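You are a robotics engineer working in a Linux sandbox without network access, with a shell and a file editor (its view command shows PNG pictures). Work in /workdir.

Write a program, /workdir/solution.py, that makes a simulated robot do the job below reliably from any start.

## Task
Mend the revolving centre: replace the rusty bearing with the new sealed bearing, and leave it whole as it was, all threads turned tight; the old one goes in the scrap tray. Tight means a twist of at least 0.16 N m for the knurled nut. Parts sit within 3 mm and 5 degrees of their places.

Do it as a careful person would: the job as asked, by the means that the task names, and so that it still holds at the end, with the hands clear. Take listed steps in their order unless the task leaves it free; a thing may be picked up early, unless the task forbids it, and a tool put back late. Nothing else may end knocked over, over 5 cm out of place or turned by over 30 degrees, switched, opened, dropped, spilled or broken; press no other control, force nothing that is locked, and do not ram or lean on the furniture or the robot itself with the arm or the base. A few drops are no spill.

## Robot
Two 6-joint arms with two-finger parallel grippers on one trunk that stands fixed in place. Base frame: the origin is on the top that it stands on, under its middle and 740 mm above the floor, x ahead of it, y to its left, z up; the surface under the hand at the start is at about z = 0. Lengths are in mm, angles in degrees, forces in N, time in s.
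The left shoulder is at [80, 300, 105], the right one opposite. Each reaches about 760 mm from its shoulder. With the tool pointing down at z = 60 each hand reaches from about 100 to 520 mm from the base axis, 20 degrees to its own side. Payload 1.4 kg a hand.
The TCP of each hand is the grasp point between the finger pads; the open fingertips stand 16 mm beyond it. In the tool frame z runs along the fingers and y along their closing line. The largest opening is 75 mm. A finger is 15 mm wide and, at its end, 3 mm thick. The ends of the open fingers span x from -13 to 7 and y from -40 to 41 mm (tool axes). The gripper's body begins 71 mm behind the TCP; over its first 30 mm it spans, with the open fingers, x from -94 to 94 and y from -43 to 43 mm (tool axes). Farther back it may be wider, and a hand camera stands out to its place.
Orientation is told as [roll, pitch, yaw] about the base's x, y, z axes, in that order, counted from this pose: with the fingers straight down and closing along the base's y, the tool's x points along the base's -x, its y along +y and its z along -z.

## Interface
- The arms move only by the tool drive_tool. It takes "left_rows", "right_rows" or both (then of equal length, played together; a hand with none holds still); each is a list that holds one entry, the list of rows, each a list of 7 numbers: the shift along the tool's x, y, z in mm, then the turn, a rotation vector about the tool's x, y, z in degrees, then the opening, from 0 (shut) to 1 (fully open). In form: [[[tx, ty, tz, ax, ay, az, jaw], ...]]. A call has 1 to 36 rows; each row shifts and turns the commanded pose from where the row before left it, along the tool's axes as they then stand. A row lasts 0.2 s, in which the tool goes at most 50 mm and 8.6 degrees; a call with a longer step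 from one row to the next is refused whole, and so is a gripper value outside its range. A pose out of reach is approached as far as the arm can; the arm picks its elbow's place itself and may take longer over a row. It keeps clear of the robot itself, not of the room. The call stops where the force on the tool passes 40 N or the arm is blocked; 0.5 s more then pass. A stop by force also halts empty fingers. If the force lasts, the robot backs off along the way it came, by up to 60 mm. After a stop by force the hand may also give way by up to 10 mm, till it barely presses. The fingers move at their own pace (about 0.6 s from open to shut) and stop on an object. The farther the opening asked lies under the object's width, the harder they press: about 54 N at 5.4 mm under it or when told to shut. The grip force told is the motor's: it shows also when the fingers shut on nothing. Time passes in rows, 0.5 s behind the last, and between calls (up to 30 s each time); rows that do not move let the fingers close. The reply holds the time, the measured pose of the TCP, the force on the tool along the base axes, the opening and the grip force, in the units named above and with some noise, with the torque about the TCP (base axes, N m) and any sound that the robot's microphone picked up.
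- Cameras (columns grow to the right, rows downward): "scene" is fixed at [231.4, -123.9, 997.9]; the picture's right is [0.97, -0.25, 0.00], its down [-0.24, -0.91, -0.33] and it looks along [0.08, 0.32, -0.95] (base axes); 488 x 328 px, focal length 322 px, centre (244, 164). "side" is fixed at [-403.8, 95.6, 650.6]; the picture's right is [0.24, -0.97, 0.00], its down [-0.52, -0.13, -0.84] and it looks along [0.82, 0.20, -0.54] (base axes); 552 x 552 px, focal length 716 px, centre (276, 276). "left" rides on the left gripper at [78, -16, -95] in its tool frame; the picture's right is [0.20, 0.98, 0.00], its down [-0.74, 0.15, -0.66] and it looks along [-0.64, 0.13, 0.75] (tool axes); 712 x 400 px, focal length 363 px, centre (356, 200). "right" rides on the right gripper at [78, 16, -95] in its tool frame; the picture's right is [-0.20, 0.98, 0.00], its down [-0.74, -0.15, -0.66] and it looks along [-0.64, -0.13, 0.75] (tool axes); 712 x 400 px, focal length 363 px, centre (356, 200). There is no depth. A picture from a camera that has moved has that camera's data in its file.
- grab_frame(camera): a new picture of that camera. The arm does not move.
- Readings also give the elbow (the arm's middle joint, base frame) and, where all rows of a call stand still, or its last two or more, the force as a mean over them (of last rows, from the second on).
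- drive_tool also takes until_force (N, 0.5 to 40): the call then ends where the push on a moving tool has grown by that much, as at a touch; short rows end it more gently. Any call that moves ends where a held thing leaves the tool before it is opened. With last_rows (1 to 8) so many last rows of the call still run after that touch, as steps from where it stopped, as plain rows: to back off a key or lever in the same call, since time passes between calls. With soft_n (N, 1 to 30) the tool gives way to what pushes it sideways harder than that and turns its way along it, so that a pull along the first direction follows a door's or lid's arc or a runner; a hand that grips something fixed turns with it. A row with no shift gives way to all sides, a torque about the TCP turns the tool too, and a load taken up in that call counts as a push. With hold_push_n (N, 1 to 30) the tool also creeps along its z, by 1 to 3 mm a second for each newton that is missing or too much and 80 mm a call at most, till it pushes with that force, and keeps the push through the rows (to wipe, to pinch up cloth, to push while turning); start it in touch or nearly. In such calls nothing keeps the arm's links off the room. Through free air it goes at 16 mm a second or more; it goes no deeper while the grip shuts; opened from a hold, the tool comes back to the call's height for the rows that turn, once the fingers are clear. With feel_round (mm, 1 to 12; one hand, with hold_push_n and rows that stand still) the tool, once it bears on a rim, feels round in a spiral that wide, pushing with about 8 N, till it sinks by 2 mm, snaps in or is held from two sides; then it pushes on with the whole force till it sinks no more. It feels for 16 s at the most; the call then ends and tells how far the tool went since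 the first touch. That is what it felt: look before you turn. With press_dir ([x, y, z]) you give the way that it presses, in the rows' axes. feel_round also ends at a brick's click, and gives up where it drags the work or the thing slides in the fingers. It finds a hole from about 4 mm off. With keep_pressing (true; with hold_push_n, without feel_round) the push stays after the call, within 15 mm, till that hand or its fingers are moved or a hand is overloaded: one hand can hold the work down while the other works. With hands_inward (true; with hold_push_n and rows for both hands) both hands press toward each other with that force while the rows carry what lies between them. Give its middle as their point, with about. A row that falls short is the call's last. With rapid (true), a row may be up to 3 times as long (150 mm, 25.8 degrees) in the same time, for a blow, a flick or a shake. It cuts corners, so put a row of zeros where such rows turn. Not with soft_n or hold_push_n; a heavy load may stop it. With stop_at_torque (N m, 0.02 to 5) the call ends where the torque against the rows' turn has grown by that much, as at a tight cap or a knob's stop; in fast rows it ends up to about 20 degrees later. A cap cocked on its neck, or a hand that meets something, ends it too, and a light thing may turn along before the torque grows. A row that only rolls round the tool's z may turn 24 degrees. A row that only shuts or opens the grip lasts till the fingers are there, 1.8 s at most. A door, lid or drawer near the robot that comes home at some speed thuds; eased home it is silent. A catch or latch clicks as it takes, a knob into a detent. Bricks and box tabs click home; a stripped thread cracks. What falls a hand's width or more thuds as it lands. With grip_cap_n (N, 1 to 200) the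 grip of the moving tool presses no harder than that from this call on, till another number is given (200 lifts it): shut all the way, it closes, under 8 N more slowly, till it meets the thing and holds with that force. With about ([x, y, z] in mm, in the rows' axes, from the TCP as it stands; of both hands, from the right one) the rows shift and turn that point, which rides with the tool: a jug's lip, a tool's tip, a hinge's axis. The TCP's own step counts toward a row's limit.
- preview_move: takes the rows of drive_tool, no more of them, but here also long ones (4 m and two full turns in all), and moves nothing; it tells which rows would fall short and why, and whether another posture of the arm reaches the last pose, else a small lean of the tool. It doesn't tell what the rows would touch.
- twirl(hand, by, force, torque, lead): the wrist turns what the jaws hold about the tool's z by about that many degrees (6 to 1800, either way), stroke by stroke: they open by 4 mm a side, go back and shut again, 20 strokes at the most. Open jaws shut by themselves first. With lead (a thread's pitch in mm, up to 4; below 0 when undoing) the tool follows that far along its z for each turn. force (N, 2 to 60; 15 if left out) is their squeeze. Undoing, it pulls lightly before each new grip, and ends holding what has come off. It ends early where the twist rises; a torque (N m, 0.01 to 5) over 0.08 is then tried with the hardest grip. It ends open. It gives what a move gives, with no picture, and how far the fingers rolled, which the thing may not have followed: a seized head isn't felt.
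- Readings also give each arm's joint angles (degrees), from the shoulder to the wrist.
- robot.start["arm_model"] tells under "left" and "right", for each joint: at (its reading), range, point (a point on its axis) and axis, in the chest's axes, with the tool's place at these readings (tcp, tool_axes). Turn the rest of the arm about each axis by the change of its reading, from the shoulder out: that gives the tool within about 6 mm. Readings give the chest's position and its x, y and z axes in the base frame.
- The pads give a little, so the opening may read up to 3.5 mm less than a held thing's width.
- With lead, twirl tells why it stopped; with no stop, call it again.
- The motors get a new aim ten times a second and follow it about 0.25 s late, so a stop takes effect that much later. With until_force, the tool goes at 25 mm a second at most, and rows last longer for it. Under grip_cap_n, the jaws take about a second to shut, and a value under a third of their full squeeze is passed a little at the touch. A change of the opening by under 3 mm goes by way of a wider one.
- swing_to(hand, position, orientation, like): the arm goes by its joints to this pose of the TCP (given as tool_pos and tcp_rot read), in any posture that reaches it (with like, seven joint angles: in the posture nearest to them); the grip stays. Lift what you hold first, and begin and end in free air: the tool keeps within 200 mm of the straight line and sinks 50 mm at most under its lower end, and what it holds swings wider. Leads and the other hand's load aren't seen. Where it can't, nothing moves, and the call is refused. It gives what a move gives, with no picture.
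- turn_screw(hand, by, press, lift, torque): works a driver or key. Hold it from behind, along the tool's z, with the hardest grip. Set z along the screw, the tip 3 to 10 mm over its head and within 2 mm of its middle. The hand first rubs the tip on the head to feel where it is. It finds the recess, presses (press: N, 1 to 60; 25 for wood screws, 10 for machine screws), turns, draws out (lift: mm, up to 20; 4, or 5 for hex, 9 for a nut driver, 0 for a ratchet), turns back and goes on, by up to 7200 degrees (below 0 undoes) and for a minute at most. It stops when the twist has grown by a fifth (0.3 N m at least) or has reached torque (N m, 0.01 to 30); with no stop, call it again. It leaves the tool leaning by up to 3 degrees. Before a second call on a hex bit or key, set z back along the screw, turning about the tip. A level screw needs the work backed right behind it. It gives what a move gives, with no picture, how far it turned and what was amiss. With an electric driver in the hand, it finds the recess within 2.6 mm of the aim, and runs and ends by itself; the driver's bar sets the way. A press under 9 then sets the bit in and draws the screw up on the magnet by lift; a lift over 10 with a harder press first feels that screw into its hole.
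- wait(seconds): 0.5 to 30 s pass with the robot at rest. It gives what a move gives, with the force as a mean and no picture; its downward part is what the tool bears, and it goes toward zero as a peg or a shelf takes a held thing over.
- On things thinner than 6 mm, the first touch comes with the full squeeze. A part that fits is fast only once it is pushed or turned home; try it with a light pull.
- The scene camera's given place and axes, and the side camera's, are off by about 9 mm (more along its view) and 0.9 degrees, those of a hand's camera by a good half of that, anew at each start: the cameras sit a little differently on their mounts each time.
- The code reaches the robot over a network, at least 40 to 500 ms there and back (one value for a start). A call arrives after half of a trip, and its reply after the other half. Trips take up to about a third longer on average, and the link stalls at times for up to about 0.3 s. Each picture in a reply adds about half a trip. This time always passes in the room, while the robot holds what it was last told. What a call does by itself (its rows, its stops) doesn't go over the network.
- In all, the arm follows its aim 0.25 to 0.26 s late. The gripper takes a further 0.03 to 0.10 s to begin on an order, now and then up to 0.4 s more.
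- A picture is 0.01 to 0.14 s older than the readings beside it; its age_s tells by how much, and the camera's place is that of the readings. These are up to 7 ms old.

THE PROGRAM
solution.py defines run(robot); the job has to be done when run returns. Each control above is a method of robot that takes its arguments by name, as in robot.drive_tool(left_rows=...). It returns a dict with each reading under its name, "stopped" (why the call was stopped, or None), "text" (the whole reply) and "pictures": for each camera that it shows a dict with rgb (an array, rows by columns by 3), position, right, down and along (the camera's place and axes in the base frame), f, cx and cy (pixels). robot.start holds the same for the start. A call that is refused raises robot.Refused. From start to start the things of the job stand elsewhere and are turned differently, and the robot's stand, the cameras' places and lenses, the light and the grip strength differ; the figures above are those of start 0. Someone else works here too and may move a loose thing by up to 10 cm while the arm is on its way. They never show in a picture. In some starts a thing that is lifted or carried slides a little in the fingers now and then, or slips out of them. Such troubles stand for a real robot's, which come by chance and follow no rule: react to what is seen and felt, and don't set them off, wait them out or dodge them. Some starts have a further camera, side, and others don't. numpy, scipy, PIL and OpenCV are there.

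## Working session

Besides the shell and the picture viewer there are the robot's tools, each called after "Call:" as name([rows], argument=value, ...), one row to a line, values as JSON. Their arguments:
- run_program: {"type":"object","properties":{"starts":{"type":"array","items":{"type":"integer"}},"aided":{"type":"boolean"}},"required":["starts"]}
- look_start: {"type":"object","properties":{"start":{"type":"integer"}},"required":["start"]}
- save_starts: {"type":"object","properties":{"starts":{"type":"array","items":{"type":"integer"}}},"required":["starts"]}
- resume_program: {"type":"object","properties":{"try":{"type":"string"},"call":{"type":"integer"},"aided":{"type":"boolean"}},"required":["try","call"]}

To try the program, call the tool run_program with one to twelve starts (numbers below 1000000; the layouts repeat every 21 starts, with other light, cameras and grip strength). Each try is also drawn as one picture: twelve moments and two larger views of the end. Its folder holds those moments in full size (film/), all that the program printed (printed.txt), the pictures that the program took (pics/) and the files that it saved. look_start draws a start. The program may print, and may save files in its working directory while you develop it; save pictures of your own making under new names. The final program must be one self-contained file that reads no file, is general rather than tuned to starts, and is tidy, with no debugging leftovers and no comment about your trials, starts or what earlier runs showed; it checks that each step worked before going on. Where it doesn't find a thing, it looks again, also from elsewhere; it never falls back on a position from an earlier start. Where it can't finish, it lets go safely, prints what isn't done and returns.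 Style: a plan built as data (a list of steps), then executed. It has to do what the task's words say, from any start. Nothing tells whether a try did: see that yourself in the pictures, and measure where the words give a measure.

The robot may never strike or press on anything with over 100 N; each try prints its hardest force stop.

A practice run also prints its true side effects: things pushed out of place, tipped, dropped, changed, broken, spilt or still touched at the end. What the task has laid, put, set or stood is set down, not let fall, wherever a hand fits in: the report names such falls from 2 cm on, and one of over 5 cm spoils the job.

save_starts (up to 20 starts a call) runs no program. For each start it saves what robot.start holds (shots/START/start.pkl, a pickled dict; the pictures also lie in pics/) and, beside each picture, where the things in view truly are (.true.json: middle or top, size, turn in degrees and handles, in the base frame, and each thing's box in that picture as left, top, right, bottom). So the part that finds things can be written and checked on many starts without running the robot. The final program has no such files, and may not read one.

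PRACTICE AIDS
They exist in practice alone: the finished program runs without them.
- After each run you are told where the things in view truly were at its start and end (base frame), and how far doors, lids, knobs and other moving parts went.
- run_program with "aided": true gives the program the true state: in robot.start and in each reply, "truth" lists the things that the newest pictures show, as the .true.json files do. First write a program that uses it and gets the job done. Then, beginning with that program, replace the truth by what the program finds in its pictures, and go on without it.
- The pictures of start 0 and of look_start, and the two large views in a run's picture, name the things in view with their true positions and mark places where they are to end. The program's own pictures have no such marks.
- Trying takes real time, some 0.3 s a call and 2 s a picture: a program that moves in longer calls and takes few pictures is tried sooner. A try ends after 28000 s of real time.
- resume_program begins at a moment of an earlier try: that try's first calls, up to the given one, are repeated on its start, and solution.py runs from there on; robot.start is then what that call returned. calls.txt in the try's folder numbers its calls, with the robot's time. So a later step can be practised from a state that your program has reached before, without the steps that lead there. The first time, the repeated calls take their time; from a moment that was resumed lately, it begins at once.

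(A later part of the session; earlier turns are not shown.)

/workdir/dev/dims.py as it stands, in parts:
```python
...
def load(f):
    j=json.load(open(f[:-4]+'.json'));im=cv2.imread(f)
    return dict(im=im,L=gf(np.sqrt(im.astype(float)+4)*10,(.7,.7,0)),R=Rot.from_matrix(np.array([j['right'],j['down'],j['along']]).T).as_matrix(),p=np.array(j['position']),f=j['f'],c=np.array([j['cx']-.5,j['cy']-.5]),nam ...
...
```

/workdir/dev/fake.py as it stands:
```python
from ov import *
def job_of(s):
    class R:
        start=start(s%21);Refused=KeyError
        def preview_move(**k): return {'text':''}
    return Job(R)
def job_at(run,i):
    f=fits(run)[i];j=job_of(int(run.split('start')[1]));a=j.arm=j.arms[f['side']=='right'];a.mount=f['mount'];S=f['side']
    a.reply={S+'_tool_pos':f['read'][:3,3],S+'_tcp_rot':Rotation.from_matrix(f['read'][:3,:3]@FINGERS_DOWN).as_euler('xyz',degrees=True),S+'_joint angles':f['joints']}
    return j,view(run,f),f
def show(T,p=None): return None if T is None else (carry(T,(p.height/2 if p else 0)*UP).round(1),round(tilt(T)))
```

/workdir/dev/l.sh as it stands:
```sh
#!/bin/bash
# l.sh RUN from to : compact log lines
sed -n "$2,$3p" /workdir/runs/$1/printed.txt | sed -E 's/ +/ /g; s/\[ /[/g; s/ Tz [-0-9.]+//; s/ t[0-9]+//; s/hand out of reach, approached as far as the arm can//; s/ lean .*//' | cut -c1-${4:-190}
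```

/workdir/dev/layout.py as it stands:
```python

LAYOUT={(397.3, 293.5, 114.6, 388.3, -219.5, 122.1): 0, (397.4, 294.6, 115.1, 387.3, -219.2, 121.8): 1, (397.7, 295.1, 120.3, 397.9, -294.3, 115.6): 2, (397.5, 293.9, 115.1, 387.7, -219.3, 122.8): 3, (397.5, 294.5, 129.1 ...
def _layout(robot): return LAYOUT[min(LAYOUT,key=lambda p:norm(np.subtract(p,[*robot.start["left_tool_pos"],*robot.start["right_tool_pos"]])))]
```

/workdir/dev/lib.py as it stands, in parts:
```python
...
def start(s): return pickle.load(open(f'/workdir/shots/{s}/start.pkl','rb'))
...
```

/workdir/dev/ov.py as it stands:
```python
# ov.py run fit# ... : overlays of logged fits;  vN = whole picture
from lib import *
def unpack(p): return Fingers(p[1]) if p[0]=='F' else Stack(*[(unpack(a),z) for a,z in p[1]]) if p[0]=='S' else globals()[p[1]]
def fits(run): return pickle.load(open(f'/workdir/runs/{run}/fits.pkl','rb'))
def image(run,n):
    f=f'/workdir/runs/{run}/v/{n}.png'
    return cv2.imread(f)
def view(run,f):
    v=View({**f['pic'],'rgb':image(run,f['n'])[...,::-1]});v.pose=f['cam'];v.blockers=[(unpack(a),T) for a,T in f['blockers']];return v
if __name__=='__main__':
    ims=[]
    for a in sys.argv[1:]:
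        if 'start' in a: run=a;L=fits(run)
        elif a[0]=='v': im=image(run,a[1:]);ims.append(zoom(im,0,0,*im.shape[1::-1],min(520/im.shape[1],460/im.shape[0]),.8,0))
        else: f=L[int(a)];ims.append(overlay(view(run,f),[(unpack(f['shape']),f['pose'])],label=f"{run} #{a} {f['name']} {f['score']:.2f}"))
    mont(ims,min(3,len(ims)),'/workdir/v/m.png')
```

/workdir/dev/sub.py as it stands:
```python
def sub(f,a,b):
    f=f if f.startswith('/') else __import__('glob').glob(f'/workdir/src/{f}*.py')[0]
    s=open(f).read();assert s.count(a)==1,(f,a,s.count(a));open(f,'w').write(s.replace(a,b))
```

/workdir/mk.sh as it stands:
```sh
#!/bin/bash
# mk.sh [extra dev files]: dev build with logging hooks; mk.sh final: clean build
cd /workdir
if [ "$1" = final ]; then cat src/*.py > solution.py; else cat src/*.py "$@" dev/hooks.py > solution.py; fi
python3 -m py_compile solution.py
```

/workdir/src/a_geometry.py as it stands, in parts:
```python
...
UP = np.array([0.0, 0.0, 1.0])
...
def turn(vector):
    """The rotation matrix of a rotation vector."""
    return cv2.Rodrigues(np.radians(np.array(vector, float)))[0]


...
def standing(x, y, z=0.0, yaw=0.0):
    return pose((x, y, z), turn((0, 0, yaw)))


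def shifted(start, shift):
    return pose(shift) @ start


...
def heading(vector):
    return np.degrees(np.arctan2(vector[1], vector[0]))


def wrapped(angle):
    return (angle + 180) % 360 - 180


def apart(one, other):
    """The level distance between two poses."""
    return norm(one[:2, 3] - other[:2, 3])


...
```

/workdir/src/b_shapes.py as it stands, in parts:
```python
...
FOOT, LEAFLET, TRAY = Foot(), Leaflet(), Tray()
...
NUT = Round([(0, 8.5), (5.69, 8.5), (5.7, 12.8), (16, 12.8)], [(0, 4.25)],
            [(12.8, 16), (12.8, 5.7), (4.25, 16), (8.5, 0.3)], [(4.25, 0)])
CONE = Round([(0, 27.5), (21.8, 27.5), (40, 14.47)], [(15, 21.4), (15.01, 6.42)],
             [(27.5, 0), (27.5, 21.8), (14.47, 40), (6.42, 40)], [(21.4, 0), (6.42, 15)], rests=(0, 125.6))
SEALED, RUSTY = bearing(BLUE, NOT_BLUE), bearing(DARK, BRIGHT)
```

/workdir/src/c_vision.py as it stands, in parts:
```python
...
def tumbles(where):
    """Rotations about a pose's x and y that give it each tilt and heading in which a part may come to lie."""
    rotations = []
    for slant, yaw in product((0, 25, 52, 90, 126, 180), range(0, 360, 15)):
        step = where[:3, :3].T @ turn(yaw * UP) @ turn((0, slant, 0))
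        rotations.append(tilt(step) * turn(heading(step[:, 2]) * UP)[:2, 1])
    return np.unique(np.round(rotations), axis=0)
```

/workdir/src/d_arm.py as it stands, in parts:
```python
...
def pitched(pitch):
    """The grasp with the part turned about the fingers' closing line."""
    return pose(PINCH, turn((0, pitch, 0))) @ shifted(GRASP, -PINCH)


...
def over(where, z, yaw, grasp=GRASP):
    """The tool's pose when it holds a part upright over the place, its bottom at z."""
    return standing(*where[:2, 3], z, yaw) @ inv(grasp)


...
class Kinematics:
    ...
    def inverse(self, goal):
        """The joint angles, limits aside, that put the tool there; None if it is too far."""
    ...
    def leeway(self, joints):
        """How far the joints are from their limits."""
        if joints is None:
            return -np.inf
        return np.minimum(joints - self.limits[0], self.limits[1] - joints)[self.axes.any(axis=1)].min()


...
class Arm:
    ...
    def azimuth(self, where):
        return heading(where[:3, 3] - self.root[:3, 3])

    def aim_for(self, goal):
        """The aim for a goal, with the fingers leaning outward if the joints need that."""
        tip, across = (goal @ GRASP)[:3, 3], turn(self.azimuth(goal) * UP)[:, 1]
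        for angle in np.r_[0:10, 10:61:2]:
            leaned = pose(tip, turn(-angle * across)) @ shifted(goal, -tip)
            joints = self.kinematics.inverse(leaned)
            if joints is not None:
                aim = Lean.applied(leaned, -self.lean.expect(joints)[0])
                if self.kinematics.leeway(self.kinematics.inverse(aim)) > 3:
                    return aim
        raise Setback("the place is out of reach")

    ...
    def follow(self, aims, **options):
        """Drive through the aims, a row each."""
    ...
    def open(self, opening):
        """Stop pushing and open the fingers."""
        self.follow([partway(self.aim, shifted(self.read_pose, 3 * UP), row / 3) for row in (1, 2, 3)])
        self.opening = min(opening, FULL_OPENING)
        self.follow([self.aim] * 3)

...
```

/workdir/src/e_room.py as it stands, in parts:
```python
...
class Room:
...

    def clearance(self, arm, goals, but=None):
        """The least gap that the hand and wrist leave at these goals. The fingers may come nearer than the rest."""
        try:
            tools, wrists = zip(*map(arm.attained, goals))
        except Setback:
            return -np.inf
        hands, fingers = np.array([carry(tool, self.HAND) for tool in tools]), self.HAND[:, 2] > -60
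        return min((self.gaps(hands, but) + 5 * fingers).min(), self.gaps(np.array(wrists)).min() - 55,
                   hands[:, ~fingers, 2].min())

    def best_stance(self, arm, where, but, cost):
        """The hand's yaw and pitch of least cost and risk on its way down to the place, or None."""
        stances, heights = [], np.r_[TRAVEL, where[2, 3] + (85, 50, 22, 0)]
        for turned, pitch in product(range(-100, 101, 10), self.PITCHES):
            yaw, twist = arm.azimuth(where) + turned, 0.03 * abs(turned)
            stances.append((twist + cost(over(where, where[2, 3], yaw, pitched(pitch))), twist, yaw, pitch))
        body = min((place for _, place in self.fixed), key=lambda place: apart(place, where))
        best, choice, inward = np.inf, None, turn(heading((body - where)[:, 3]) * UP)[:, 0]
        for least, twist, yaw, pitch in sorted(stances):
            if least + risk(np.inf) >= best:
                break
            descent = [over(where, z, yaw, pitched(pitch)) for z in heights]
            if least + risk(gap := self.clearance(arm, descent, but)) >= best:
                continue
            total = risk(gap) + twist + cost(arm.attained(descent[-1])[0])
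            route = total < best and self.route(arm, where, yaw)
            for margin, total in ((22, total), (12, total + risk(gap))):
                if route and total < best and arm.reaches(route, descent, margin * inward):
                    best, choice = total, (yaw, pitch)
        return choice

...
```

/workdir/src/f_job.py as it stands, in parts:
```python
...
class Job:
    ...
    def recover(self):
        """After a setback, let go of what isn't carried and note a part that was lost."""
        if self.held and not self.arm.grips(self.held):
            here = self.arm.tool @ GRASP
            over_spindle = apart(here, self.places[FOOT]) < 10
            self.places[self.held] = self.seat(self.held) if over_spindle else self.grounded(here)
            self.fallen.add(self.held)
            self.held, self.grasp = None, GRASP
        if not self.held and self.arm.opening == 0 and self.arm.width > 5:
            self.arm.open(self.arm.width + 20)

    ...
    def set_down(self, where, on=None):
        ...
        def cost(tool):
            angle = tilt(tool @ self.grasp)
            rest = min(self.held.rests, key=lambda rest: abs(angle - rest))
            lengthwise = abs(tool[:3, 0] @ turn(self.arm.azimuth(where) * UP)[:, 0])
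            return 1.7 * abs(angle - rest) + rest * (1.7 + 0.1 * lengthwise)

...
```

```bash
cd /workdir/dev && python3 - <<'E'
from sub import sub
sub('d_','np.pad(tumbles(expected), ','np.pad(tumbles(expected) / 180, ')
E
python3 d10.py | head -11; grep -v '^$' ../runs/026_start24/printed.txt | sed "s/the arm would meet the robot's body/BODY/g" | cut -c1-150 | head -40
```

```text
024_start0 64 (array([197.5,  12.9,  11.7]), 48) 0.6666666666666666 1.5
024_start1 64 (array([303.1, 328.5,  12.8]), 90) 0.6938775510204082 1.4
024_start1 67 (array([297.2, 323.4,  13. ]), 91) 0.7169811320754716 1.4
024_start2 67 None False 1.9
024_start2 68 None False 2.0
024_start4 68 (array([340.4, 185.8,  20. ]), 180) 0.7191011235955056 2.1
024_start7 95 (array([313.9, 232.5,   8.2]), 2) 0.8513513513513513 1.4
025_start25 103 (array([340. , 141.5,  23.9]), 123) 0.6481481481481481 2.0
025_start25 100 (array([340.6, 140.8,  23.9]), 123) 0.6966292134831461 2.0
025_start25 85 (array([338.5, 209. ,  20.2]), 179) 0.6795580110497238 2.0
025_start27 64 (array([282.7, 496.3,  17.5]), 150) 0.8 2.7
      TRUE sealed bearing [123.0, -179.0, 8.0] 0 45.0
      TRUE cone head [363.0, 148.0, 20.0] 0 -56.0
      TRUE knurled nut [168.0, -51.0, 8.0] 0 -43.0
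      TRUE scrap tray [261.0, 283.0, 15.0] 0 -59.0
      TRUE leaflet [515.0, -34.0, 133.0] 0 -100.0
up 5 every row is in reach
up 12 right hand would fall short: row 3 (row 3: joint 4 at its end (1 is at the shoulder); short by 4.0 mm and 0.0 degrees; no clear posture reaches 
up 30 right hand would fall short: row 2, 3 (row 2: joint 4 at its end (1 is at the shoulder); short by 29.0 mm and 0.0 degrees; no clear posture reac
out 5 every row is in reach
out 12 every row is in reach
out 30 right hand would fall short: row 3 (row 3: joint 4 at its end (1 is at the shoulder); short by 24.0 mm and 0.0 degrees; no clear posture reache
outup 5 every row is in reach
outup 12 right hand would fall short: row 3 (row 3: joint 4 at its end (1 is at the shoulder); short by 18.0 mm and 0.0 degrees; no clear posture reac
outup 30 right hand would fall short: row 1, 2, 3 (row 1: joint 4 at its end (1 is at the shoulder); short by 11.0 mm and 0.0 degrees; no clear postur
inn 5 right hand would fall short: row 1, 2, 3 (row 1: BODY; short by 5.0 mm and 0.0 degrees; no clear posture reaches the last pose from here)
inn 12 right hand would fall short: row 1, 2, 3 (row 1: BODY; short by 12.0 mm and 0.0 degrees; no clear posture reaches the last pose from here)
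inn 30 right hand would fall short: row 1, 2, 3 (row 1: BODY; short by 30.0 mm and 0.0 degrees; no clear posture reaches the last pose from here)
down 5 every row is in reach
down 12 every row is in reach
down 30 every row is in reach
side 5 every row is in reach
side 12 every row is in reach
side 30 right hand would fall short: row 3 (row 3: BODY; short by 24.0 mm and 0.0 degrees; no clear posture reaches the last pose from here; it does w
side2 5 every row is in reach
side2 12 every row is in reach
side2 30 every row is in reach
  c23 t537 r  2 [ 133.9 -170.2   55.4] [ 1.5 41.5 70.4] F [-0.5 -1.1 -1.1] Tz -0.01 w 74.9 0.2 
  c24 t538 r  6 [ 126.5 -189.8  153.4] [-0.7 -3.5 69.6] F [-0.3  0.3  1.2] Tz -0.05 w 74.9 0.0 
cpu 0 views 1
```

```bash
cd /workdir/dev && python3 - <<'E'
from sub import sub
sub('e_','''        body = min((place for _, place in self.fixed), key=lambda place: apart(place, where))
        best, choice, inward = np.inf, None, turn(heading((body - where)[:, 3]) * UP)[:, 0]
''','''        best, choice = np.inf, None
''')
sub('e_','margin * inward)','margin * self.inward(where))')
sub('e_','''    def clearance(self''','''    def inward(self, where):
        """The level direction from the place to the nearest part of the robot's body."""
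        body = min((place for _, place in self.fixed), key=lambda place: apart(place, where))
        return toward(heading((body - where)[:, 3]))

    def clearance(self''')
sub('a_','''def wrapped(''','''def toward(yaw):
    return turn(yaw * UP)[:, 0]


def wrapped(''')
sub('f_','turn(self.arm.azimuth(where) * UP)[:, 0]','toward(self.arm.azimuth(where))')
sub('d_','turn(self.azimuth(goal) * UP)[:, 1]','toward(self.azimuth(goal) + 90)')
sub('c_v','turn(heading(step[:, 2]) * UP)[:2, 1]','toward(heading(step[:, 2]) + 90)[:2]')
sub('f_','''        """After a setback, let go of what isn't carried and note a part that was lost."""
''','''        """After a setback, free the hand, note a part that was lost and let go of what isn't carried."""
        if "robot's body" in self.arm.reply["text"]:
            self.arm.follow([shifted(self.arm.aim, -15 * self.room.inward(self.arm.aim))])
''')
f='/workdir/dev/odd.py'
s=open(f).read();a=s.index('ODD={');b=s.index('_run0=')
s=s[:a]+'''ODD=[[s,(_forget,s[1])] for s in [(_tip,CONE,80),(_tip,CONE,80),(_put,SEALED,FOOT,0,65),(_put,SEALED,TRAY,25,0,4),(_tip,CONE,78),(_tip,SEALED,90),(_put,SEALED,TRAY,42,0,4),(_tip,CONE,90),
 (_put,NUT,FOOT,20,55),(_tip,CONE,80),(_put,CONE,FOOT,65,50),(_put,CONE,FOOT,0,72)]]
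'''+s[b:]
open(f,'w').write(s)
E
cd ..; python3 -c "
import pickle;print('text' in pickle.load(open('shots/0/start.pkl','rb')))"; ./mk.sh dev/layout.py dev/odd.py
```

```text
True
```

Call:
run_program(starts=[42,43,44,45,46,47,48,49,50,51,52,53], aided=true)

```text
start 42: the program ran to its end; ended at 2847 s after 1216 calls; force stops 0; side effects: none; picture: runs/027_start42/film.png
truly, at the start (base frame, mm): sealed bearing middle [240.0, 224.0, 8.0], turned 142.0 degrees; cone head middle [293.0, 131.0, 79.0], turned -135.0 degrees; knurled nut middle [293.0, 131.0, 108.0], turned -135.0 degrees; scrap top [401.0, 318.0, 4.0], turned -132.0 degrees; scrap tray middle [401.0, 318.0, 15.0], turned -132.0 degrees; leaflet middle [518.0, 10.0, 133.0], turned -147.0 degrees
truly, at the end (base frame, mm): sealed bearing middle [293.0, 131.0, 66.0], turned 30.0 degrees; cone head middle [240.0, 252.0, 23.0], turned -176.0 degrees; knurled nut middle [191.0, 17.0, 8.0], turned -104.0 degrees; rusty bearing middle [408.0, 315.0, 12.0], turned -96.0 degrees; scrap top [401.0, 318.0, 4.0], turned -132.0 degrees; scrap tray middle [401.0, 318.0, 15.0], turned -132.0 degrees

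start 43: the program ran to its end; ended at 1124 s after 514 calls; force stops 0; side effects: none; picture: runs/027_start43/film.png
truly, at the start (base frame, mm): sealed bearing middle [229.0, 244.0, 8.0], turned 72.0 degrees; cone head middle [364.0, 202.0, 79.0], turned -135.0 degrees; knurled nut middle [364.0, 202.0, 108.0], turned -135.0 degrees; scrap top [460.0, 441.0, 4.0], turned -143.0 degrees; scrap tray middle [460.0, 441.0, 15.0], turned -143.0 degrees; leaflet middle [609.0, 56.0, 133.0], turned -148.0 degrees
truly, at the end (base frame, mm): sealed bearing middle [364.0, 201.0, 66.0], turned 61.0 degrees; cone head middle [188.0, 243.0, 24.0], turned -150.0 degrees; knurled nut middle [300.0, 331.0, 8.0], turned -8.0 degrees; rusty bearing middle [461.0, 446.0, 12.0], turned -97.0 degrees; scrap top [460.0, 441.0, 4.0], turned -143.0 degrees; scrap tray middle [460.0, 441.0, 15.0], turned -143.0 degrees

start 44: the program ran to its end; ended at 737 s after 278 calls; force stops 0; side effects: none; picture: runs/027_start44/film.png
truly, at the start (base frame, mm): sealed bearing middle [345.0, 157.0, 8.0], turned 10.0 degrees; cone head middle [265.0, 250.0, 79.0], turned -90.0 degrees; knurled nut middle [265.0, 250.0, 108.0], turned -90.0 degrees; scrap top [332.0, 455.0, 4.0], turned -96.0 degrees; leaflet middle [566.0, 237.0, 133.0], turned -98.0 degrees; scrap tray middle [332.0, 455.0, 15.0], turned -96.0 degrees
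truly, at the end (base frame, mm): sealed bearing middle [201.0, 244.0, 8.0], turned 29.0 degrees; cone head middle [391.0, 285.0, 20.0], turned 0.0 degrees; knurled nut middle [180.0, 128.0, 8.0], turned -65.0 degrees; rusty bearing middle [339.0, 457.0, 12.0], turned -47.0 degrees; scrap top [332.0, 455.0, 4.0], turned -96.0 degrees; scrap tray middle [332.0, 455.0, 15.0], turned -96.0 degrees

start 45: the program ran to its end; ended at 826 s after 295 calls; force stops 0; side effects: none; picture: runs/027_start45/film.png
truly, at the start (base frame, mm): sealed bearing middle [123.0, -179.0, 8.0], turned 45.0 degrees; cone head middle [265.0, 50.0, 79.0], turned -90.0 degrees; knurled nut middle [265.0, 50.0, 108.0], turned -90.0 degrees; scrap top [261.0, 283.0, 4.0], turned -59.0 degrees; scrap tray middle [261.0, 283.0, 15.0], turned -59.0 degrees; leaflet middle [515.0, -34.0, 133.0], turned -100.0 degrees
truly, at the end (base frame, mm): sealed bearing middle [170.0, 129.0, 8.0], turned 166.0 degrees; cone head middle [362.0, 147.0, 20.0], turned -56.0 degrees; knurled nut middle [167.0, -51.0, 8.0], turned -43.0 degrees; rusty bearing middle [265.0, 286.0, 12.0], turned -44.0 degrees; scrap top [261.0, 283.0, 4.0], turned -59.0 degrees; scrap tray middle [261.0, 283.0, 15.0], turned -59.0 degrees

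start 46: the program ran to its end; ended at 1905 s after 770 calls; force stops 0; side effects: none; picture: runs/027_start46/film.png
truly, at the start (base frame, mm): sealed bearing middle [215.0, 98.0, 8.0], turned 103.0 degrees; cone head middle [265.0, 250.0, 79.0], turned -90.0 degrees; knurled nut middle [265.0, 250.0, 108.0], turned -90.0 degrees; scrap top [188.0, 511.0, 4.0], turned -115.0 degrees; leaflet middle [521.0, 117.0, 133.0], turned -84.0 degrees; scrap tray middle [188.0, 511.0, 15.0], turned -115.0 degrees
truly, at the end (base frame, mm): sealed bearing middle [265.0, 250.0, 66.0], turned 139.0 degrees; cone head middle [139.0, 169.0, 20.0], turned -31.0 degrees; knurled nut middle [345.0, 381.0, 8.0], turned 78.0 degrees; rusty bearing middle [186.0, 510.0, 12.0], turned -22.0 degrees; scrap top [186.0, 512.0, 4.0], turned -115.0 degrees; scrap tray middle [186.0, 512.0, 15.0], turned -115.0 degrees

start 47: the program ran to its end; ended at 940 s after 350 calls; force stops 0; side effects: none; picture: runs/027_start47/film.png
truly, at the start (base frame, mm): sealed bearing middle [256.0, 93.0, 8.0], turned 35.0 degrees; cone head middle [265.0, 200.0, 79.0], turned -90.0 degrees; knurled nut middle [265.0, 200.0, 108.0], turned -90.0 degrees; scrap top [292.0, 488.0, 4.0], turned -102.0 degrees; scrap tray middle [292.0, 488.0, 15.0], turned -102.0 degrees; leaflet middle [528.0, 126.0, 133.0], turned -72.0 degrees
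truly, at the end (base frame, mm): sealed bearing middle [265.0, 200.0, 66.0], turned 9.0 degrees; cone head middle [265.0, 200.0, 79.0], turned -91.0 degrees; knurled nut middle [265.0, 200.0, 114.0], turned -122.0 degrees; rusty bearing middle [293.0, 489.0, 12.0], turned -24.0 degrees; scrap top [292.0, 488.0, 4.0], turned -102.0 degrees; scrap tray middle [292.0, 488.0, 15.0], turned -102.0 degrees

start 48: the program ran to its end; ended at 1319 s after 601 calls; force stops 0; side effects: none; picture: runs/027_start48/film.png
truly, at the start (base frame, mm): sealed bearing middle [286.0, 70.0, 8.0], turned -163.0 degrees; cone head middle [265.0, 300.0, 79.0], turned -90.0 degrees; knurled nut middle [265.0, 300.0, 108.0], turned -90.0 degrees; scrap top [276.0, 518.0, 4.0], turned -91.0 degrees; leaflet middle [560.0, 281.0, 133.0], turned -76.0 degrees; scrap tray middle [276.0, 518.0, 15.0], turned -91.0 degrees
truly, at the end (base frame, mm): sealed bearing middle [265.0, 300.0, 66.0], turned -116.0 degrees; cone head middle [265.0, 300.0, 79.0], turned -145.0 degrees; knurled nut middle [265.0, 300.0, 114.0], turned -121.0 degrees; rusty bearing middle [279.0, 523.0, 12.0], turned -44.0 degrees; scrap top [276.0, 517.0, 4.0], turned -91.0 degrees; scrap tray middle [276.0, 517.0, 15.0], turned -91.0 degrees

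start 49: the program ran to its end; ended at 1336 s after 589 calls; force stops 0; side effects: none; picture: runs/027_start49/film.png
truly, at the start (base frame, mm): sealed bearing middle [244.0, 167.0, 8.0], turned 41.0 degrees; cone head middle [364.0, 202.0, 79.0], turned -135.0 degrees; knurled nut middle [364.0, 202.0, 108.0], turned -135.0 degrees; scrap top [506.0, 325.0, 4.0], turned -122.0 degrees; scrap tray middle [506.0, 325.0, 15.0], turned -122.0 degrees; leaflet middle [622.0, 69.0, 133.0], turned -145.0 degrees
truly, at the end (base frame, mm): sealed bearing middle [364.0, 201.0, 66.0], turned 89.0 degrees; cone head middle [364.0, 201.0, 79.0], turned 16.0 degrees; knurled nut middle [364.0, 202.0, 114.0], turned -162.0 degrees; rusty bearing middle [515.0, 323.0, 12.0], turned -114.0 degrees; scrap top [506.0, 325.0, 4.0], turned -122.0 degrees

start 50: the program ran to its end; ended at 550 s after 213 calls; force stops 0; side effects: none; picture: runs/027_start50/film.png
truly, at the start (base frame, mm): sealed bearing middle [87.0, 52.0, 8.0], turned -157.0 degrees; cone head middle [265.0, 250.0, 79.0], turned -90.0 degrees; knurled nut middle [265.0, 250.0, 108.0], turned -90.0 degrees; scrap top [151.0, 469.0, 4.0], turned -78.0 degrees; leaflet middle [553.0, 243.0, 133.0], turned -87.0 degrees; scrap tray middle [151.0, 469.0, 15.0], turned -78.0 degrees
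truly, at the end (base frame, mm): sealed bearing middle [87.0, 52.0, 8.0], turned -157.0 degrees; cone head middle [347.0, 138.0, 20.0], turned -105.0 degrees; knurled nut middle [391.0, 255.0, 8.0], turned -94.0 degrees; rusty bearing middle [153.0, 469.0, 12.0], turned -14.0 degrees; scrap top [151.0, 469.0, 4.0], turned -78.0 degrees; scrap tray middle [151.0, 469.0, 15.0], turned -78.0 degrees

start 51: the program ran to its end; ended at 2506 s after 760 calls; force stops 0; side effects: none; picture: runs/027_start51/film.png
truly, at the start (base frame, mm): sealed bearing middle [124.0, 56.0, 8.0], turned 125.0 degrees; cone head middle [215.0, 300.0, 79.0], turned -90.0 degrees; knurled nut middle [215.0, 300.0, 108.0], turned -90.0 degrees; scrap top [201.0, 588.0, 4.0], turned -80.0 degrees; leaflet middle [449.0, 311.0, 133.0], turned -92.0 degrees; scrap tray middle [201.0, 588.0, 15.0], turned -80.0 degrees
truly, at the end (base frame, mm): sealed bearing middle [215.0, 300.0, 66.0], turned -159.0 degrees; cone head middle [119.0, 254.0, 20.0], turned -162.0 degrees; knurled nut middle [287.0, 434.0, 8.0], turned -25.0 degrees; rusty bearing middle [203.0, 592.0, 12.0], turned -29.0 degrees; scrap top [201.0, 588.0, 4.0], turned -80.0 degrees; scrap tray middle [201.0, 588.0, 15.0], turned -80.0 degrees; leaflet middle [449.0, 311.0, 133.0], turned -92.0 degrees; red tape gun middle [189.0, -906.0, 29.0], turned 10.0 degrees

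start 52: the program ran to its end; ended at 904 s after 364 calls; force stops 0; side effects: none; picture: runs/027_start52/film.png
truly, at the start (base frame, mm): sealed bearing middle [333.0, 234.0, 8.0], turned 91.0 degrees; cone head middle [265.0, 300.0, 79.0], turned -90.0 degrees; knurled nut middle [265.0, 300.0, 108.0], turned -90.0 degrees; scrap top [293.0, 503.0, 4.0], turned -124.0 degrees; leaflet middle [533.0, 311.0, 133.0], turned -87.0 degrees; scrap tray middle [293.0, 503.0, 15.0], turned -124.0 degrees
truly, at the end (base frame, mm): sealed bearing middle [265.0, 300.0, 66.0], turned 82.0 degrees; cone head middle [265.0, 300.0, 79.0], turned 55.0 degrees; knurled nut middle [265.0, 300.0, 114.0], turned -126.0 degrees; rusty bearing middle [294.0, 504.0, 12.0], turned -49.0 degrees; scrap top [293.0, 503.0, 4.0], turned -124.0 degrees; scrap tray middle [293.0, 503.0, 15.0], turned -124.0 degrees; red tape gun middle [239.0, -906.0, 29.0], turned 10.0 degrees

start 53: the program ran to its end; ended at 1056 s after 389 calls; force stops 0; side effects: none; picture: runs/027_start53/film.png
truly, at the start (base frame, mm): sealed bearing middle [170.0, 200.0, 8.0], turned 52.0 degrees; cone head middle [265.0, 250.0, 79.0], turned -90.0 degrees; knurled nut middle [265.0, 250.0, 108.0], turned -90.0 degrees; scrap top [152.0, 483.0, 4.0], turned -94.0 degrees; leaflet middle [566.0, 256.0, 133.0], turned -84.0 degrees; scrap tray middle [152.0, 483.0, 15.0], turned -94.0 degrees
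truly, at the end (base frame, mm): sealed bearing middle [265.0, 250.0, 66.0], turned 132.0 degrees; cone head middle [187.0, 259.0, 20.0], turned -56.0 degrees; knurled nut middle [388.0, 214.0, 8.0], turned -105.0 degrees; rusty bearing middle [155.0, 486.0, 12.0], turned -11.0 degrees; scrap top [152.0, 483.0, 4.0], turned -94.0 degrees; scrap tray middle [152.0, 483.0, 15.0], turned -94.0 degrees; leaflet middle [566.0, 256.0, 133.0], turned -84.0 degrees
```

```bash
cd /workdir; cat > dev/sum.sh <<'E'
#!/bin/bash
# sum.sh NNN [width lines]: setbacks of the runs
for d in /workdir/runs/$1_*; do echo "== $(basename $d) done $(grep -c '^Done' $d/printed.txt) $(grep '^cpu' $d/printed.txt)"; grep -nE "^(Setback|Not|Trace|Looking)" $d/printed.txt | grep -v "^[0-9]*:Looking further: the part isn't where" | sed -E "s/Setback in '(.{0,16})[^']*'/ \1/; s/stopped in row [0-9]+ .(left|right) hand.: //" | cut -c1-${2:-80} | uniq -c -f1 | sed 's/^ *//' | head -${3:-7}; done
E
dev/sum.sh 027; for s in 42 43 46 51; do echo; echo $s; grep -nE "TRUE cone|best_stance|free_spot" runs/027_start$s/printed.txt | awk '$2=="TRUE"&&$7+0<30{printf "\n%s%s%s %s",$1,$5,$6,$8} $2=="best_stance"{printf " %s,%s",$3,$4} $2=="free_spot"{printf " spot%s%s",$3,$4}' | sed -E 's/\.[0-9]*//g' | tail -n +3 | head -9 | cut -c1-150; done
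```

```text
== 027_start42 done 8 cpu 809 views 254
1 617: put the cone hea: the part doesn't come to sit squarely in the fingers.
1 735: put the cone hea: the held thing left the tool; the commanded pose is now t
2 858: put the cone hea: the part isn't where it was.
2 1250: put the cone hea: the part doesn't come to sit squarely in the fingers.
1 1518:Not done: put the cone head back; put the nut on its thread; check that the
== 027_start43 done 8 cpu 274 views 96
1 298: dev _tip: the held thing left the tool; the commanded pose is now the measu
1 424: put the cone hea: the held thing left the tool; the commanded pose is now t
4 574: put the cone hea: something lies under the part.
1 640: put the cone hea: the held thing left the tool; the commanded pose is now t
1 646:Not done: put the cone head back; put the nut on its thread; check that the 
== 027_start44 done 7 cpu 164 views 58
1 298: dev _put: the held thing left the tool; the commanded pose is now the measu
6 364: fit the sealed b: the arm falls short.
1 407:Not done: fit the sealed bearing; put the cone head back; put the nut on its
== 027_start45 done 5 cpu 181 views 57
6 353: dev _put: there is no room for the hand.
1 409:Not done: dev _put; dev _forget; fit the sealed bearing; put the cone head b
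== 027_start46 done 8 cpu 478 views 160
2 523: put the cone hea: the part isn't where it was.
1 609: put the cone hea: the fingers missed the part.
3 729: put the cone hea: the part isn't where it was.
1 985:Not done: put the cone head back; put the nut on its thread; check that the 
== 027_start47 done 11 cpu 157 views 73
== 027_start48 done 11 cpu 558 views 119
1 400: fit the sealed b: the part isn't where it was.
1 564: put the cone hea: the part isn't where it was.
== 027_start49 done 11 cpu 322 views 113
1 476: put the cone hea: the part isn't where it was.
1 503: put the cone hea: the held thing left the tool; the commanded pose is now t
== 027_start50 done 5 cpu 159 views 44
6 295: dev _put: there is no room for the hand.
1 330:Not done: dev _put; dev _forget; fit the sealed bearing; put the cone head b
== 027_start51 done 8 cpu 1526 views 98
1 256: put the rusty be: the held thing left the tool; the commanded pose is now t
1 586: put the cone hea: the held thing left the tool; the commanded pose is now t
5 612: put the cone hea: there is no room for the hand.
1 655:Not done: put the cone head back; put the nut on its thread; check that the 
== 027_start52 done 11 cpu 135 views 77
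1 334: fit the sealed b: the held thing left the tool; the commanded pose is now t
== 027_start53 done 7 cpu 411 views 56
1 401: put the cone hea: the arm falls short.
2 406:Looking further: the arm falls short.
1 410: put the cone hea: the arm falls short.
1 412:Looking further: the arm falls short.
1 414: put the cone hea: the arm falls short.
1 416:Looking further: the arm falls short.
1 418: put the cone hea: the arm falls short.

42
327:[200,323, 180 (75,0) (74,0) (38,0) (-42,-26) spot[240 (-108,26)
436:[232,245, 126 (82,26) (83,26) spot[240 (-108,26)
476:[243,254, 126 (-108,26) (-108,26) spot[240 (-108,26)
517:[243,254, 126 (-108,26) (-108,26) spot[240 (71,13)
557:[235,237, 126 (71,26) (70,26) spot[240 (71,13)
595:[241,239, 126 (62,39) (61,39) spot[240 (71,13)
635:[236,236, 126 (70,26) (70,26) spot[240 (-108,26)
675:[241,253, 126 (-108,26) (-108,26) spot[240 (71,0)
714:[234,239, 126 (71,26) (71,26)

43
301:[247,121, 0 (-65,-39) (-72,-39) spot[225 (-4,39)
338:[162,149, 180 (-7,0) (-7,0) (-48,0) (-85,-46)
427:[170,119, 180 (-36,0) (-17,46) spot[225 (-125,-13)
462:[232,181, 126 (-126,26) (-126,26) spot[225 (-65,-39)
501:[230,187, 126 (-75,46) (-74,46) spot[225 (-65,-39)
539:[228,185, 90 (-66,39) (-65,39) spot[225 (-65,-39) spot[225 (-65,-39) spot[225 (-65,-39) spot[225 (-65,-39) spot[225 (-65,-39)

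46
324:[308,41, 180 (-52,0) (-49,0) (-45,0) (-34,46) spot[180 (-143,-13)
440:[177,123, 126 (-144,13) (-145,13) spot[180 (36,0)
480:[167,129, 126 (-133,-26) (-132,-26) spot[180 (-13,39)
520:[236,108, 180 (-46,0) (-15,46)
539:[311,126, 180 (-23,0) (-23,46) spot[180 (-143,-13)
588:[178,132, 126 (-152,13)
594:[175,149, 126 (-20,-39)
612:[175,142, 126 (-12,-13) (-2,-13) spot[180 (36,13)
649:[176,127, 126 (-145,13) (-145,13) spot[180 (36,13)

51
334:[139,160, 180 (-74,0) (-74,0) (-37,0) (-28,-46) spot[210 (45,13)
439:[212,157, 126 (-134,26) (-134,26) spot[210 (-135,13)
479:[212,161, 126 (-144,26) (-143,26) spot[210 (-135,13)
518:[216,158, 126 (-133,26) (-133,26) spot[210 (-135,13)
556:[214,156, 126 (-134,26) (-134,26) spot[210 (-45,-46)
589:[119,254, 0 (-45,0) None, None, None, None, None, None, None, None, None, None, None, None, None, None, None, None, None, None, None, None,
```

```bash
cd /workdir; grep -n "GRIP" src_v1/*.py | head -4 | cut -c1-150; for f in runs/01[67]*/printed.txt runs/02[2-7]*/printed.txt; do awk -v f=$(echo $f | cut -d/ -f2) '/ shut</{n++; for(i=1;i<=NF;i++) if($i=="w"){w=$(i+1);g=$(i+2)}; ts=substr($2,2)} /(rise|ease)<pick_up/{if(n!=m){L++;m=n}} /^  c.*held thing left/{s=s sprintf(" [lift%d %s w%s g%s dt%d]",L,$4,w,g,substr($2,2)-ts)} END{if(s)print f,"lifts",L,s; else printf "" }' $f; done; cat dev/slides.py | head -20; python3 dev/slides.py 027 | cut -c1-170
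```

```text
src_v1/f_job.py:8:CARRYING_GRIP, TURNING_GRIP = 18, 38  # N
src_v1/f_job.py:205:    def close_on(self, part, yaw, lifts, force=CARRYING_GRIP):
src_v1/f_job.py:287:        self.close_on(NUT, yaw, (18, 0), TURNING_GRIP)
src_v1/f_job.py:293:            self.close_on(NUT, yaw, (0,), TURNING_GRIP)
016_start14 lifts   [lift0 rise<take w41.6 g35.4 dt3]
016_start9 lifts   [lift0 ease<take w41.2 g32.6 dt4] [lift0 travel<look_at w41.2 g36.7 dt11]
017_start11 lifts   [lift0 travel<look_at w41.2 g34.3 dt12] [lift0 rise<take w41.0 g30.5 dt4]
017_start15 lifts   [lift0 ease<take w41.5 g33.8 dt5]
024_start6 lifts 3  [lift3 ease<pick_up w41.8 g16.3 dt7]
025_start23 lifts 22  [lift4 rise<pick_up w54.9 g18.2 dt4] [lift5 rise<pick_up w54.9 g18.4 dt3] [lift18 rise<pick_up w54.8 g18.8 dt3] [lift20 travel<look_at w55.0 g17.1 dt6]
025_start29 lifts 10  [lift6 rise<pick_up w41.2 g15.6 dt3]
027_start42 lifts 33  [lift14 rise<pick_up w55.1 g16.2 dt3]
027_start43 lifts 11  [lift4 rise<pick_up w54.7 g16.2 dt2] [lift7 rise<pick_up w54.9 g15.2 dt3] [lift11 set_down<park w55.5 g14.8 dt131]
027_start44 lifts 5  [lift4 rise<pick_up w41.5 g14.8 dt5]
027_start49 lifts 13  [lift8 rise<pick_up w54.8 g15.7 dt4]
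027_start51 lifts 11  [lift3 ease<pick_up w41.6 g14.9 dt3] [lift11 set_down<park w54.8 g16.4 dt20]
027_start52 lifts 8  [lift5 rise<pick_up w41.4 g15.5 dt4]
import re,glob,sys,numpy as np
for f in sorted(sum([glob.glob(f'/workdir/runs/{a}_*/printed.txt') for a in sys.argv[1:]],[])):
    o=[];last=None
    for i,l in enumerate(open(f)):
        m=re.search(r'view (\w+) ([\d.]+) .*held \[(.*?)\] \[(.*?)\]',l)
        if l.startswith('Setback') and 'left the' in l: o.append('SLIP');last=None
        if m:
            p=np.array(m[3].split(),float);r=np.array(m[4].split(),float)
            if last is None or last[0]!=m[1] or abs(last[1]-p[2])>1.5: o.append(f'{m[1][0]}{p[2]:.0f}'+(f'/{r[1]:.0f}' if abs(r[1])>3 else ''));last=m[1],p[2]
    print(f[14:-12],*o)
027_start42 N19 C20 R18 R23 C18/-39 S19 C4/155 C8/-100 C10/-110 C6/-126 SLIP C4/-134 C8/-105 C5/-134 C10/-100 C4/-135 C8/-115 C10/-100 C9/-111 C10/-100
027_start43 N19 C18 R19 SLIP C20/-36 S19 SLIP C8/-133 C11/-90 C15/-80 C17/-79 C23/-33 C20/-48 C23/-33 C21/-47 C23/-38 C20/-48 C22/-38 SLIP
027_start44 N18 C20 C24 R20 SLIP S20
027_start45 N20/4 C18 R21 S19
027_start46 N20 C18 R18 C18/39 S19 C5/-134 C3/-128 C5/-127 C9/101 C7/-133 C5/-134 C7/-114 C16/-82 C4/140 C7/-113 C15/-86 C5/140 C7/-113 C9/-99
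027_start47 N19 C20 R20 S18/39 S21/38 C20 N20
027_start48 N20 C18 R20 S20 C20 N20
027_start49 N20 C22 R22 C18/39 S21 C5/-135 C10/-100 SLIP C4/155 C13/-107 C16/-105 C20 N20
027_start50 N19 C23 R19 N19
027_start51 N20 C18 SLIP R19 C18/-38 S22 C5/135 C8/-108 C10/-100 SLIP
027_start52 N19 C20 R21 C22 SLIP S19 C18 N19
027_start53 N20 C20 R19 C20 S19
```

```bash
cd /workdir; dev/l.sh 027_start44 350 377 | grep -v "fit#" | cut -c1-185; echo; dev/l.sh 027_start53 393 406 | grep -v "fit#"| cut -c1-185; echo; dev/l.sh 027_start43 560 574 | cut -c1-110; cd dev; cat > d14.py <<'E'
from fake import *
j=job_of(0);a=j.arm
for turned in(0,45,90):
  for pitch in(-60,-46,46,60):
    row=[]
    for r in range(140,460,40):
        zs=[z for z in range(10,160,10) if a.kinematics.leeway(a.kinematics.inverse(over(a.root@standing(r,0),z,turned,pitched(pitch))))>3]
        row.append(f'{min(zs)}-{max(zs)}' if zs else '-')
    print(turned,pitch,*row)
print(a.kinematics.limits)
E
python3 d14.py
```

```text
 candidates v49 SEALED ((0.45 [382.7 292.4 0. ]@35) (0.34 [200.3 246.8 0. ]@-50) (0.23 [282.4 279. 0. ]@-4))
 best_stance (19.22 26)
 c240 l travel<look_at 21 [174.3 259.2 160.4] [-0.8 -3.1 -18.3] F [-0.2 0.5 -1.6] w 74.4 0.0 
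 sight [202.6 245.2 0.1]@-0 grasp at [175.6 258.5 145.1]
 best_stance (8.99 26)
 c243 l travel<pick_up 11 [202.3 242.6 159.1] [-0.6 -21.3 9.5] F [1.4 1.3 1.9] w 74.4 0.1 
 c244 l settle<close_on 21 [202.5 242.8 77. ] [-0.1 -22.6 10.7] F [-0.8 1.3 -1.1] w 74.4 0.1 
 sight [203. 246.6 0. ]@-0 grasp at [210. 244. 64.2]
 c246 l settle<close_on 18 [199.2 245.3 34.3] [0.6 -24.8 9. ] F [-0.9 1.7 -1. ] w 74.4 0.0 
 sight [203.9 247. 0.2]@-0 grasp at [207.3 246.6 22. ]
 c248 l settle<close_on 17 [202.8 244.8 19. ] [0. -25.7 9. ] F [-0.3 -0.8 2.8] w 74.4 0.1 {'left ': "row 3 (row 3: the arm would meet the robot's body; short by 6.0 mm and 1.0 degrees)"
Setback in 'fit the sealed bearing': the arm falls short.
 c249 l recover 1 [206.2 243.6 14.6] [1.4 -24.1 7.7] F [-4.7 1.4 5.4] w 74.3 0.1 
 best_stance (9.75 26)
 c251 l rise<look_at 11 [207.9 243.6 141.9] [0.9 -24.7 7.6] F [-1.2 0.3 -2.1] w 74.4 0.1 
 c252 l travel<look_at 9 [172.4 259.3 150.1] [1. -5.4 -19.4] F [1. -0.3 2.8] w 74.4 0.1 
 sight [202.8 245.6 0.1]@-0 grasp at [174.6 258.9 135.5]
 best_stance (9.15 26)
 c255 l travel<pick_up 11 [192.5 243.9 148.1] [0.3 -23.6 7.1] F [0.4 0.3 1.5] w 74.4 0.1 
 c256 l settle<close_on 21 [195.7 248. 62.8] [1.5 -24.4 8.5] F [-0.3 -0.6 -2. ] w 74.4 0.1 
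 sight [204.2 247.6 0.2]@-0 grasp at [203.7 249.6 50.6]
 c258 l settle<close_on 17 [201.6 245.9 36.9] [0.1 -25.5 9.1] F [0.4 -0.1 -0.3] w 74.4 0.1 

 sight [186.3 262.3 0.4]@0 grasp at [212.7 214.2 137. ]
 best_stance (127.34 13)
 c366 r travel<pick_up 7 [189.5 255. 176.2] [-25.1 -29.2 135.2] F [-0.9 -7.4 -1.4] w 74.9 0.0 
 c367 r settle<close_on 21 [186. 254.4 84.2] [-16.2 -25.3 132.3] F [-1.1 -2.5 -0.9] w 74.9 0.0 
 sight [182.6 265.4 0.3]@0 grasp at [184.5 263.6 60. ]
 c369 r settle<close_on 18 [176. 264.9 56.4] [-14. -22.9 132.5] F [-2. -6.3 -0.9] w 74.9 0.0 {'right ': 'row 4 (row 4: the arm would meet the other arm; short by 5.0 mm and 1.0 degrees)
Setback in 'put the cone head back': the arm falls short.
 c370 r rise<travel 9 [177.7 262.6 129.2] [-16.9 -32.4 135.1] F [0.1 -1.4 -1.9] w 74.9 0.0 
 c371 r rise<travel 1 [175.4 259.1 144.4] [-18. -33.6 136. ] F [-0.4 5.9 2.6] w 74.9 0.0 
 c372 r rise<travel 1 [177.2 266.6 196.2] [-25. -36.9 140.1] F [-2.2 -4.5 0.4] w 74.9 0.1 
 c373 r travel<withdraw 36 [171.2 262.5 164.6] [-24.1 -28.3 134.7] F [0.4 0.9 2.2] w 74.9 0.1 {'right ': 'row 3 (row 3: the arm would meet the other arm; short by 8.0 mm and 6.0 degrees
Looking further: the arm falls short.

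 free_spot [225. 180. 0.]@0
 c453 l travel<look_at 10 [190.1 202.3 170.9] [-3.2 -5.7 -36.6] F [1.3 -2. -1.9] w 54.3 15.9 
 TRUE cone head [184.0, 210.0, 157.0] 96 -127.0
 fit#112 v88 view CONE 0.35 g [1.3 -0.8 2.2 -1.2 3.5] held [-1.8 -0.2 22.9] [-1.2 -33.4 0.3]
 bare v88 True
 best_stance (-65.99 -39)
 c457 l travel<set_down 10 [215.8 172.8 167.6] [12.6 0.7 -60.5] F [0.4 1.3 -4.5] w 54.3 15.2 
 c458 l set_down<park 8 [229.6 169. 52.8] [5. 31.4 -62.3] F [-2.4 2.3 -4.4] w 54.3 14.7 
 TRUE cone head [232.0, 180.0, 50.0] 58 169.0
 fit#113 v89 view CONE 0.32 g [1.1 0.3 1.8 -0.4 0.6] held [-3.9 0.3 20.5] [-0.3 -47.9 0.2]
 c460 l set_down<park 5 [230.3 168.9 35.5] [3.1 35.8 -63.7] F [-2.2 1. 1.9] w 54.3 15.6 
 c461 l ease<lower 5 [230.4 169.5 35.1] [2.8 36.6 -63.8] F [-0.1 -0.4 3.1] w 54.3 15.5 
 c462 l ease<lower 5 [229.8 171.2 34.6] [2.8 37.2 -63.9] F [0. -0.2 5. ] w 54.3 15.7 
 c463 l ease<lower 5 [228.7 173.5 34.3] [2.7 38.2 -64.2] F [-1. -1.8 6.1] w 54.3 15.0 
Setback in 'put the cone head back': something lies under the part.
0 -60 - - - - - - - -
0 -46 10-30 - - - - - - -
0 46 10-150 10-150 10-150 10-150 10-150 10-150 10-150 10-150
0 60 130-150 70-150 40-150 20-150 10-150 10-150 10-150 10-150
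45 -60 10-10 - - - - - - -
45 -46 10-50 10-30 10-10 - - - - -
45 46 10-110 10-150 10-150 10-150 10-150 10-150 10-150 10-150
45 60 - 10-140 10-150 10-150 10-150 10-150 10-150 10-150
90 -60 10-70 10-70 10-70 10-70 10-60 10-40 10-20 -
90 -46 10-80 10-90 10-100 10-100 10-100 10-90 10-80 10-50
90 46 - - - - 10-80 10-80 10-70 10-40
90 60 - - - - - - - -
[[-148.  -88.    0.    2.  -88.    2. -118.]
 [ 173.  118.    0.  175.   88.  178.  118.]]
```

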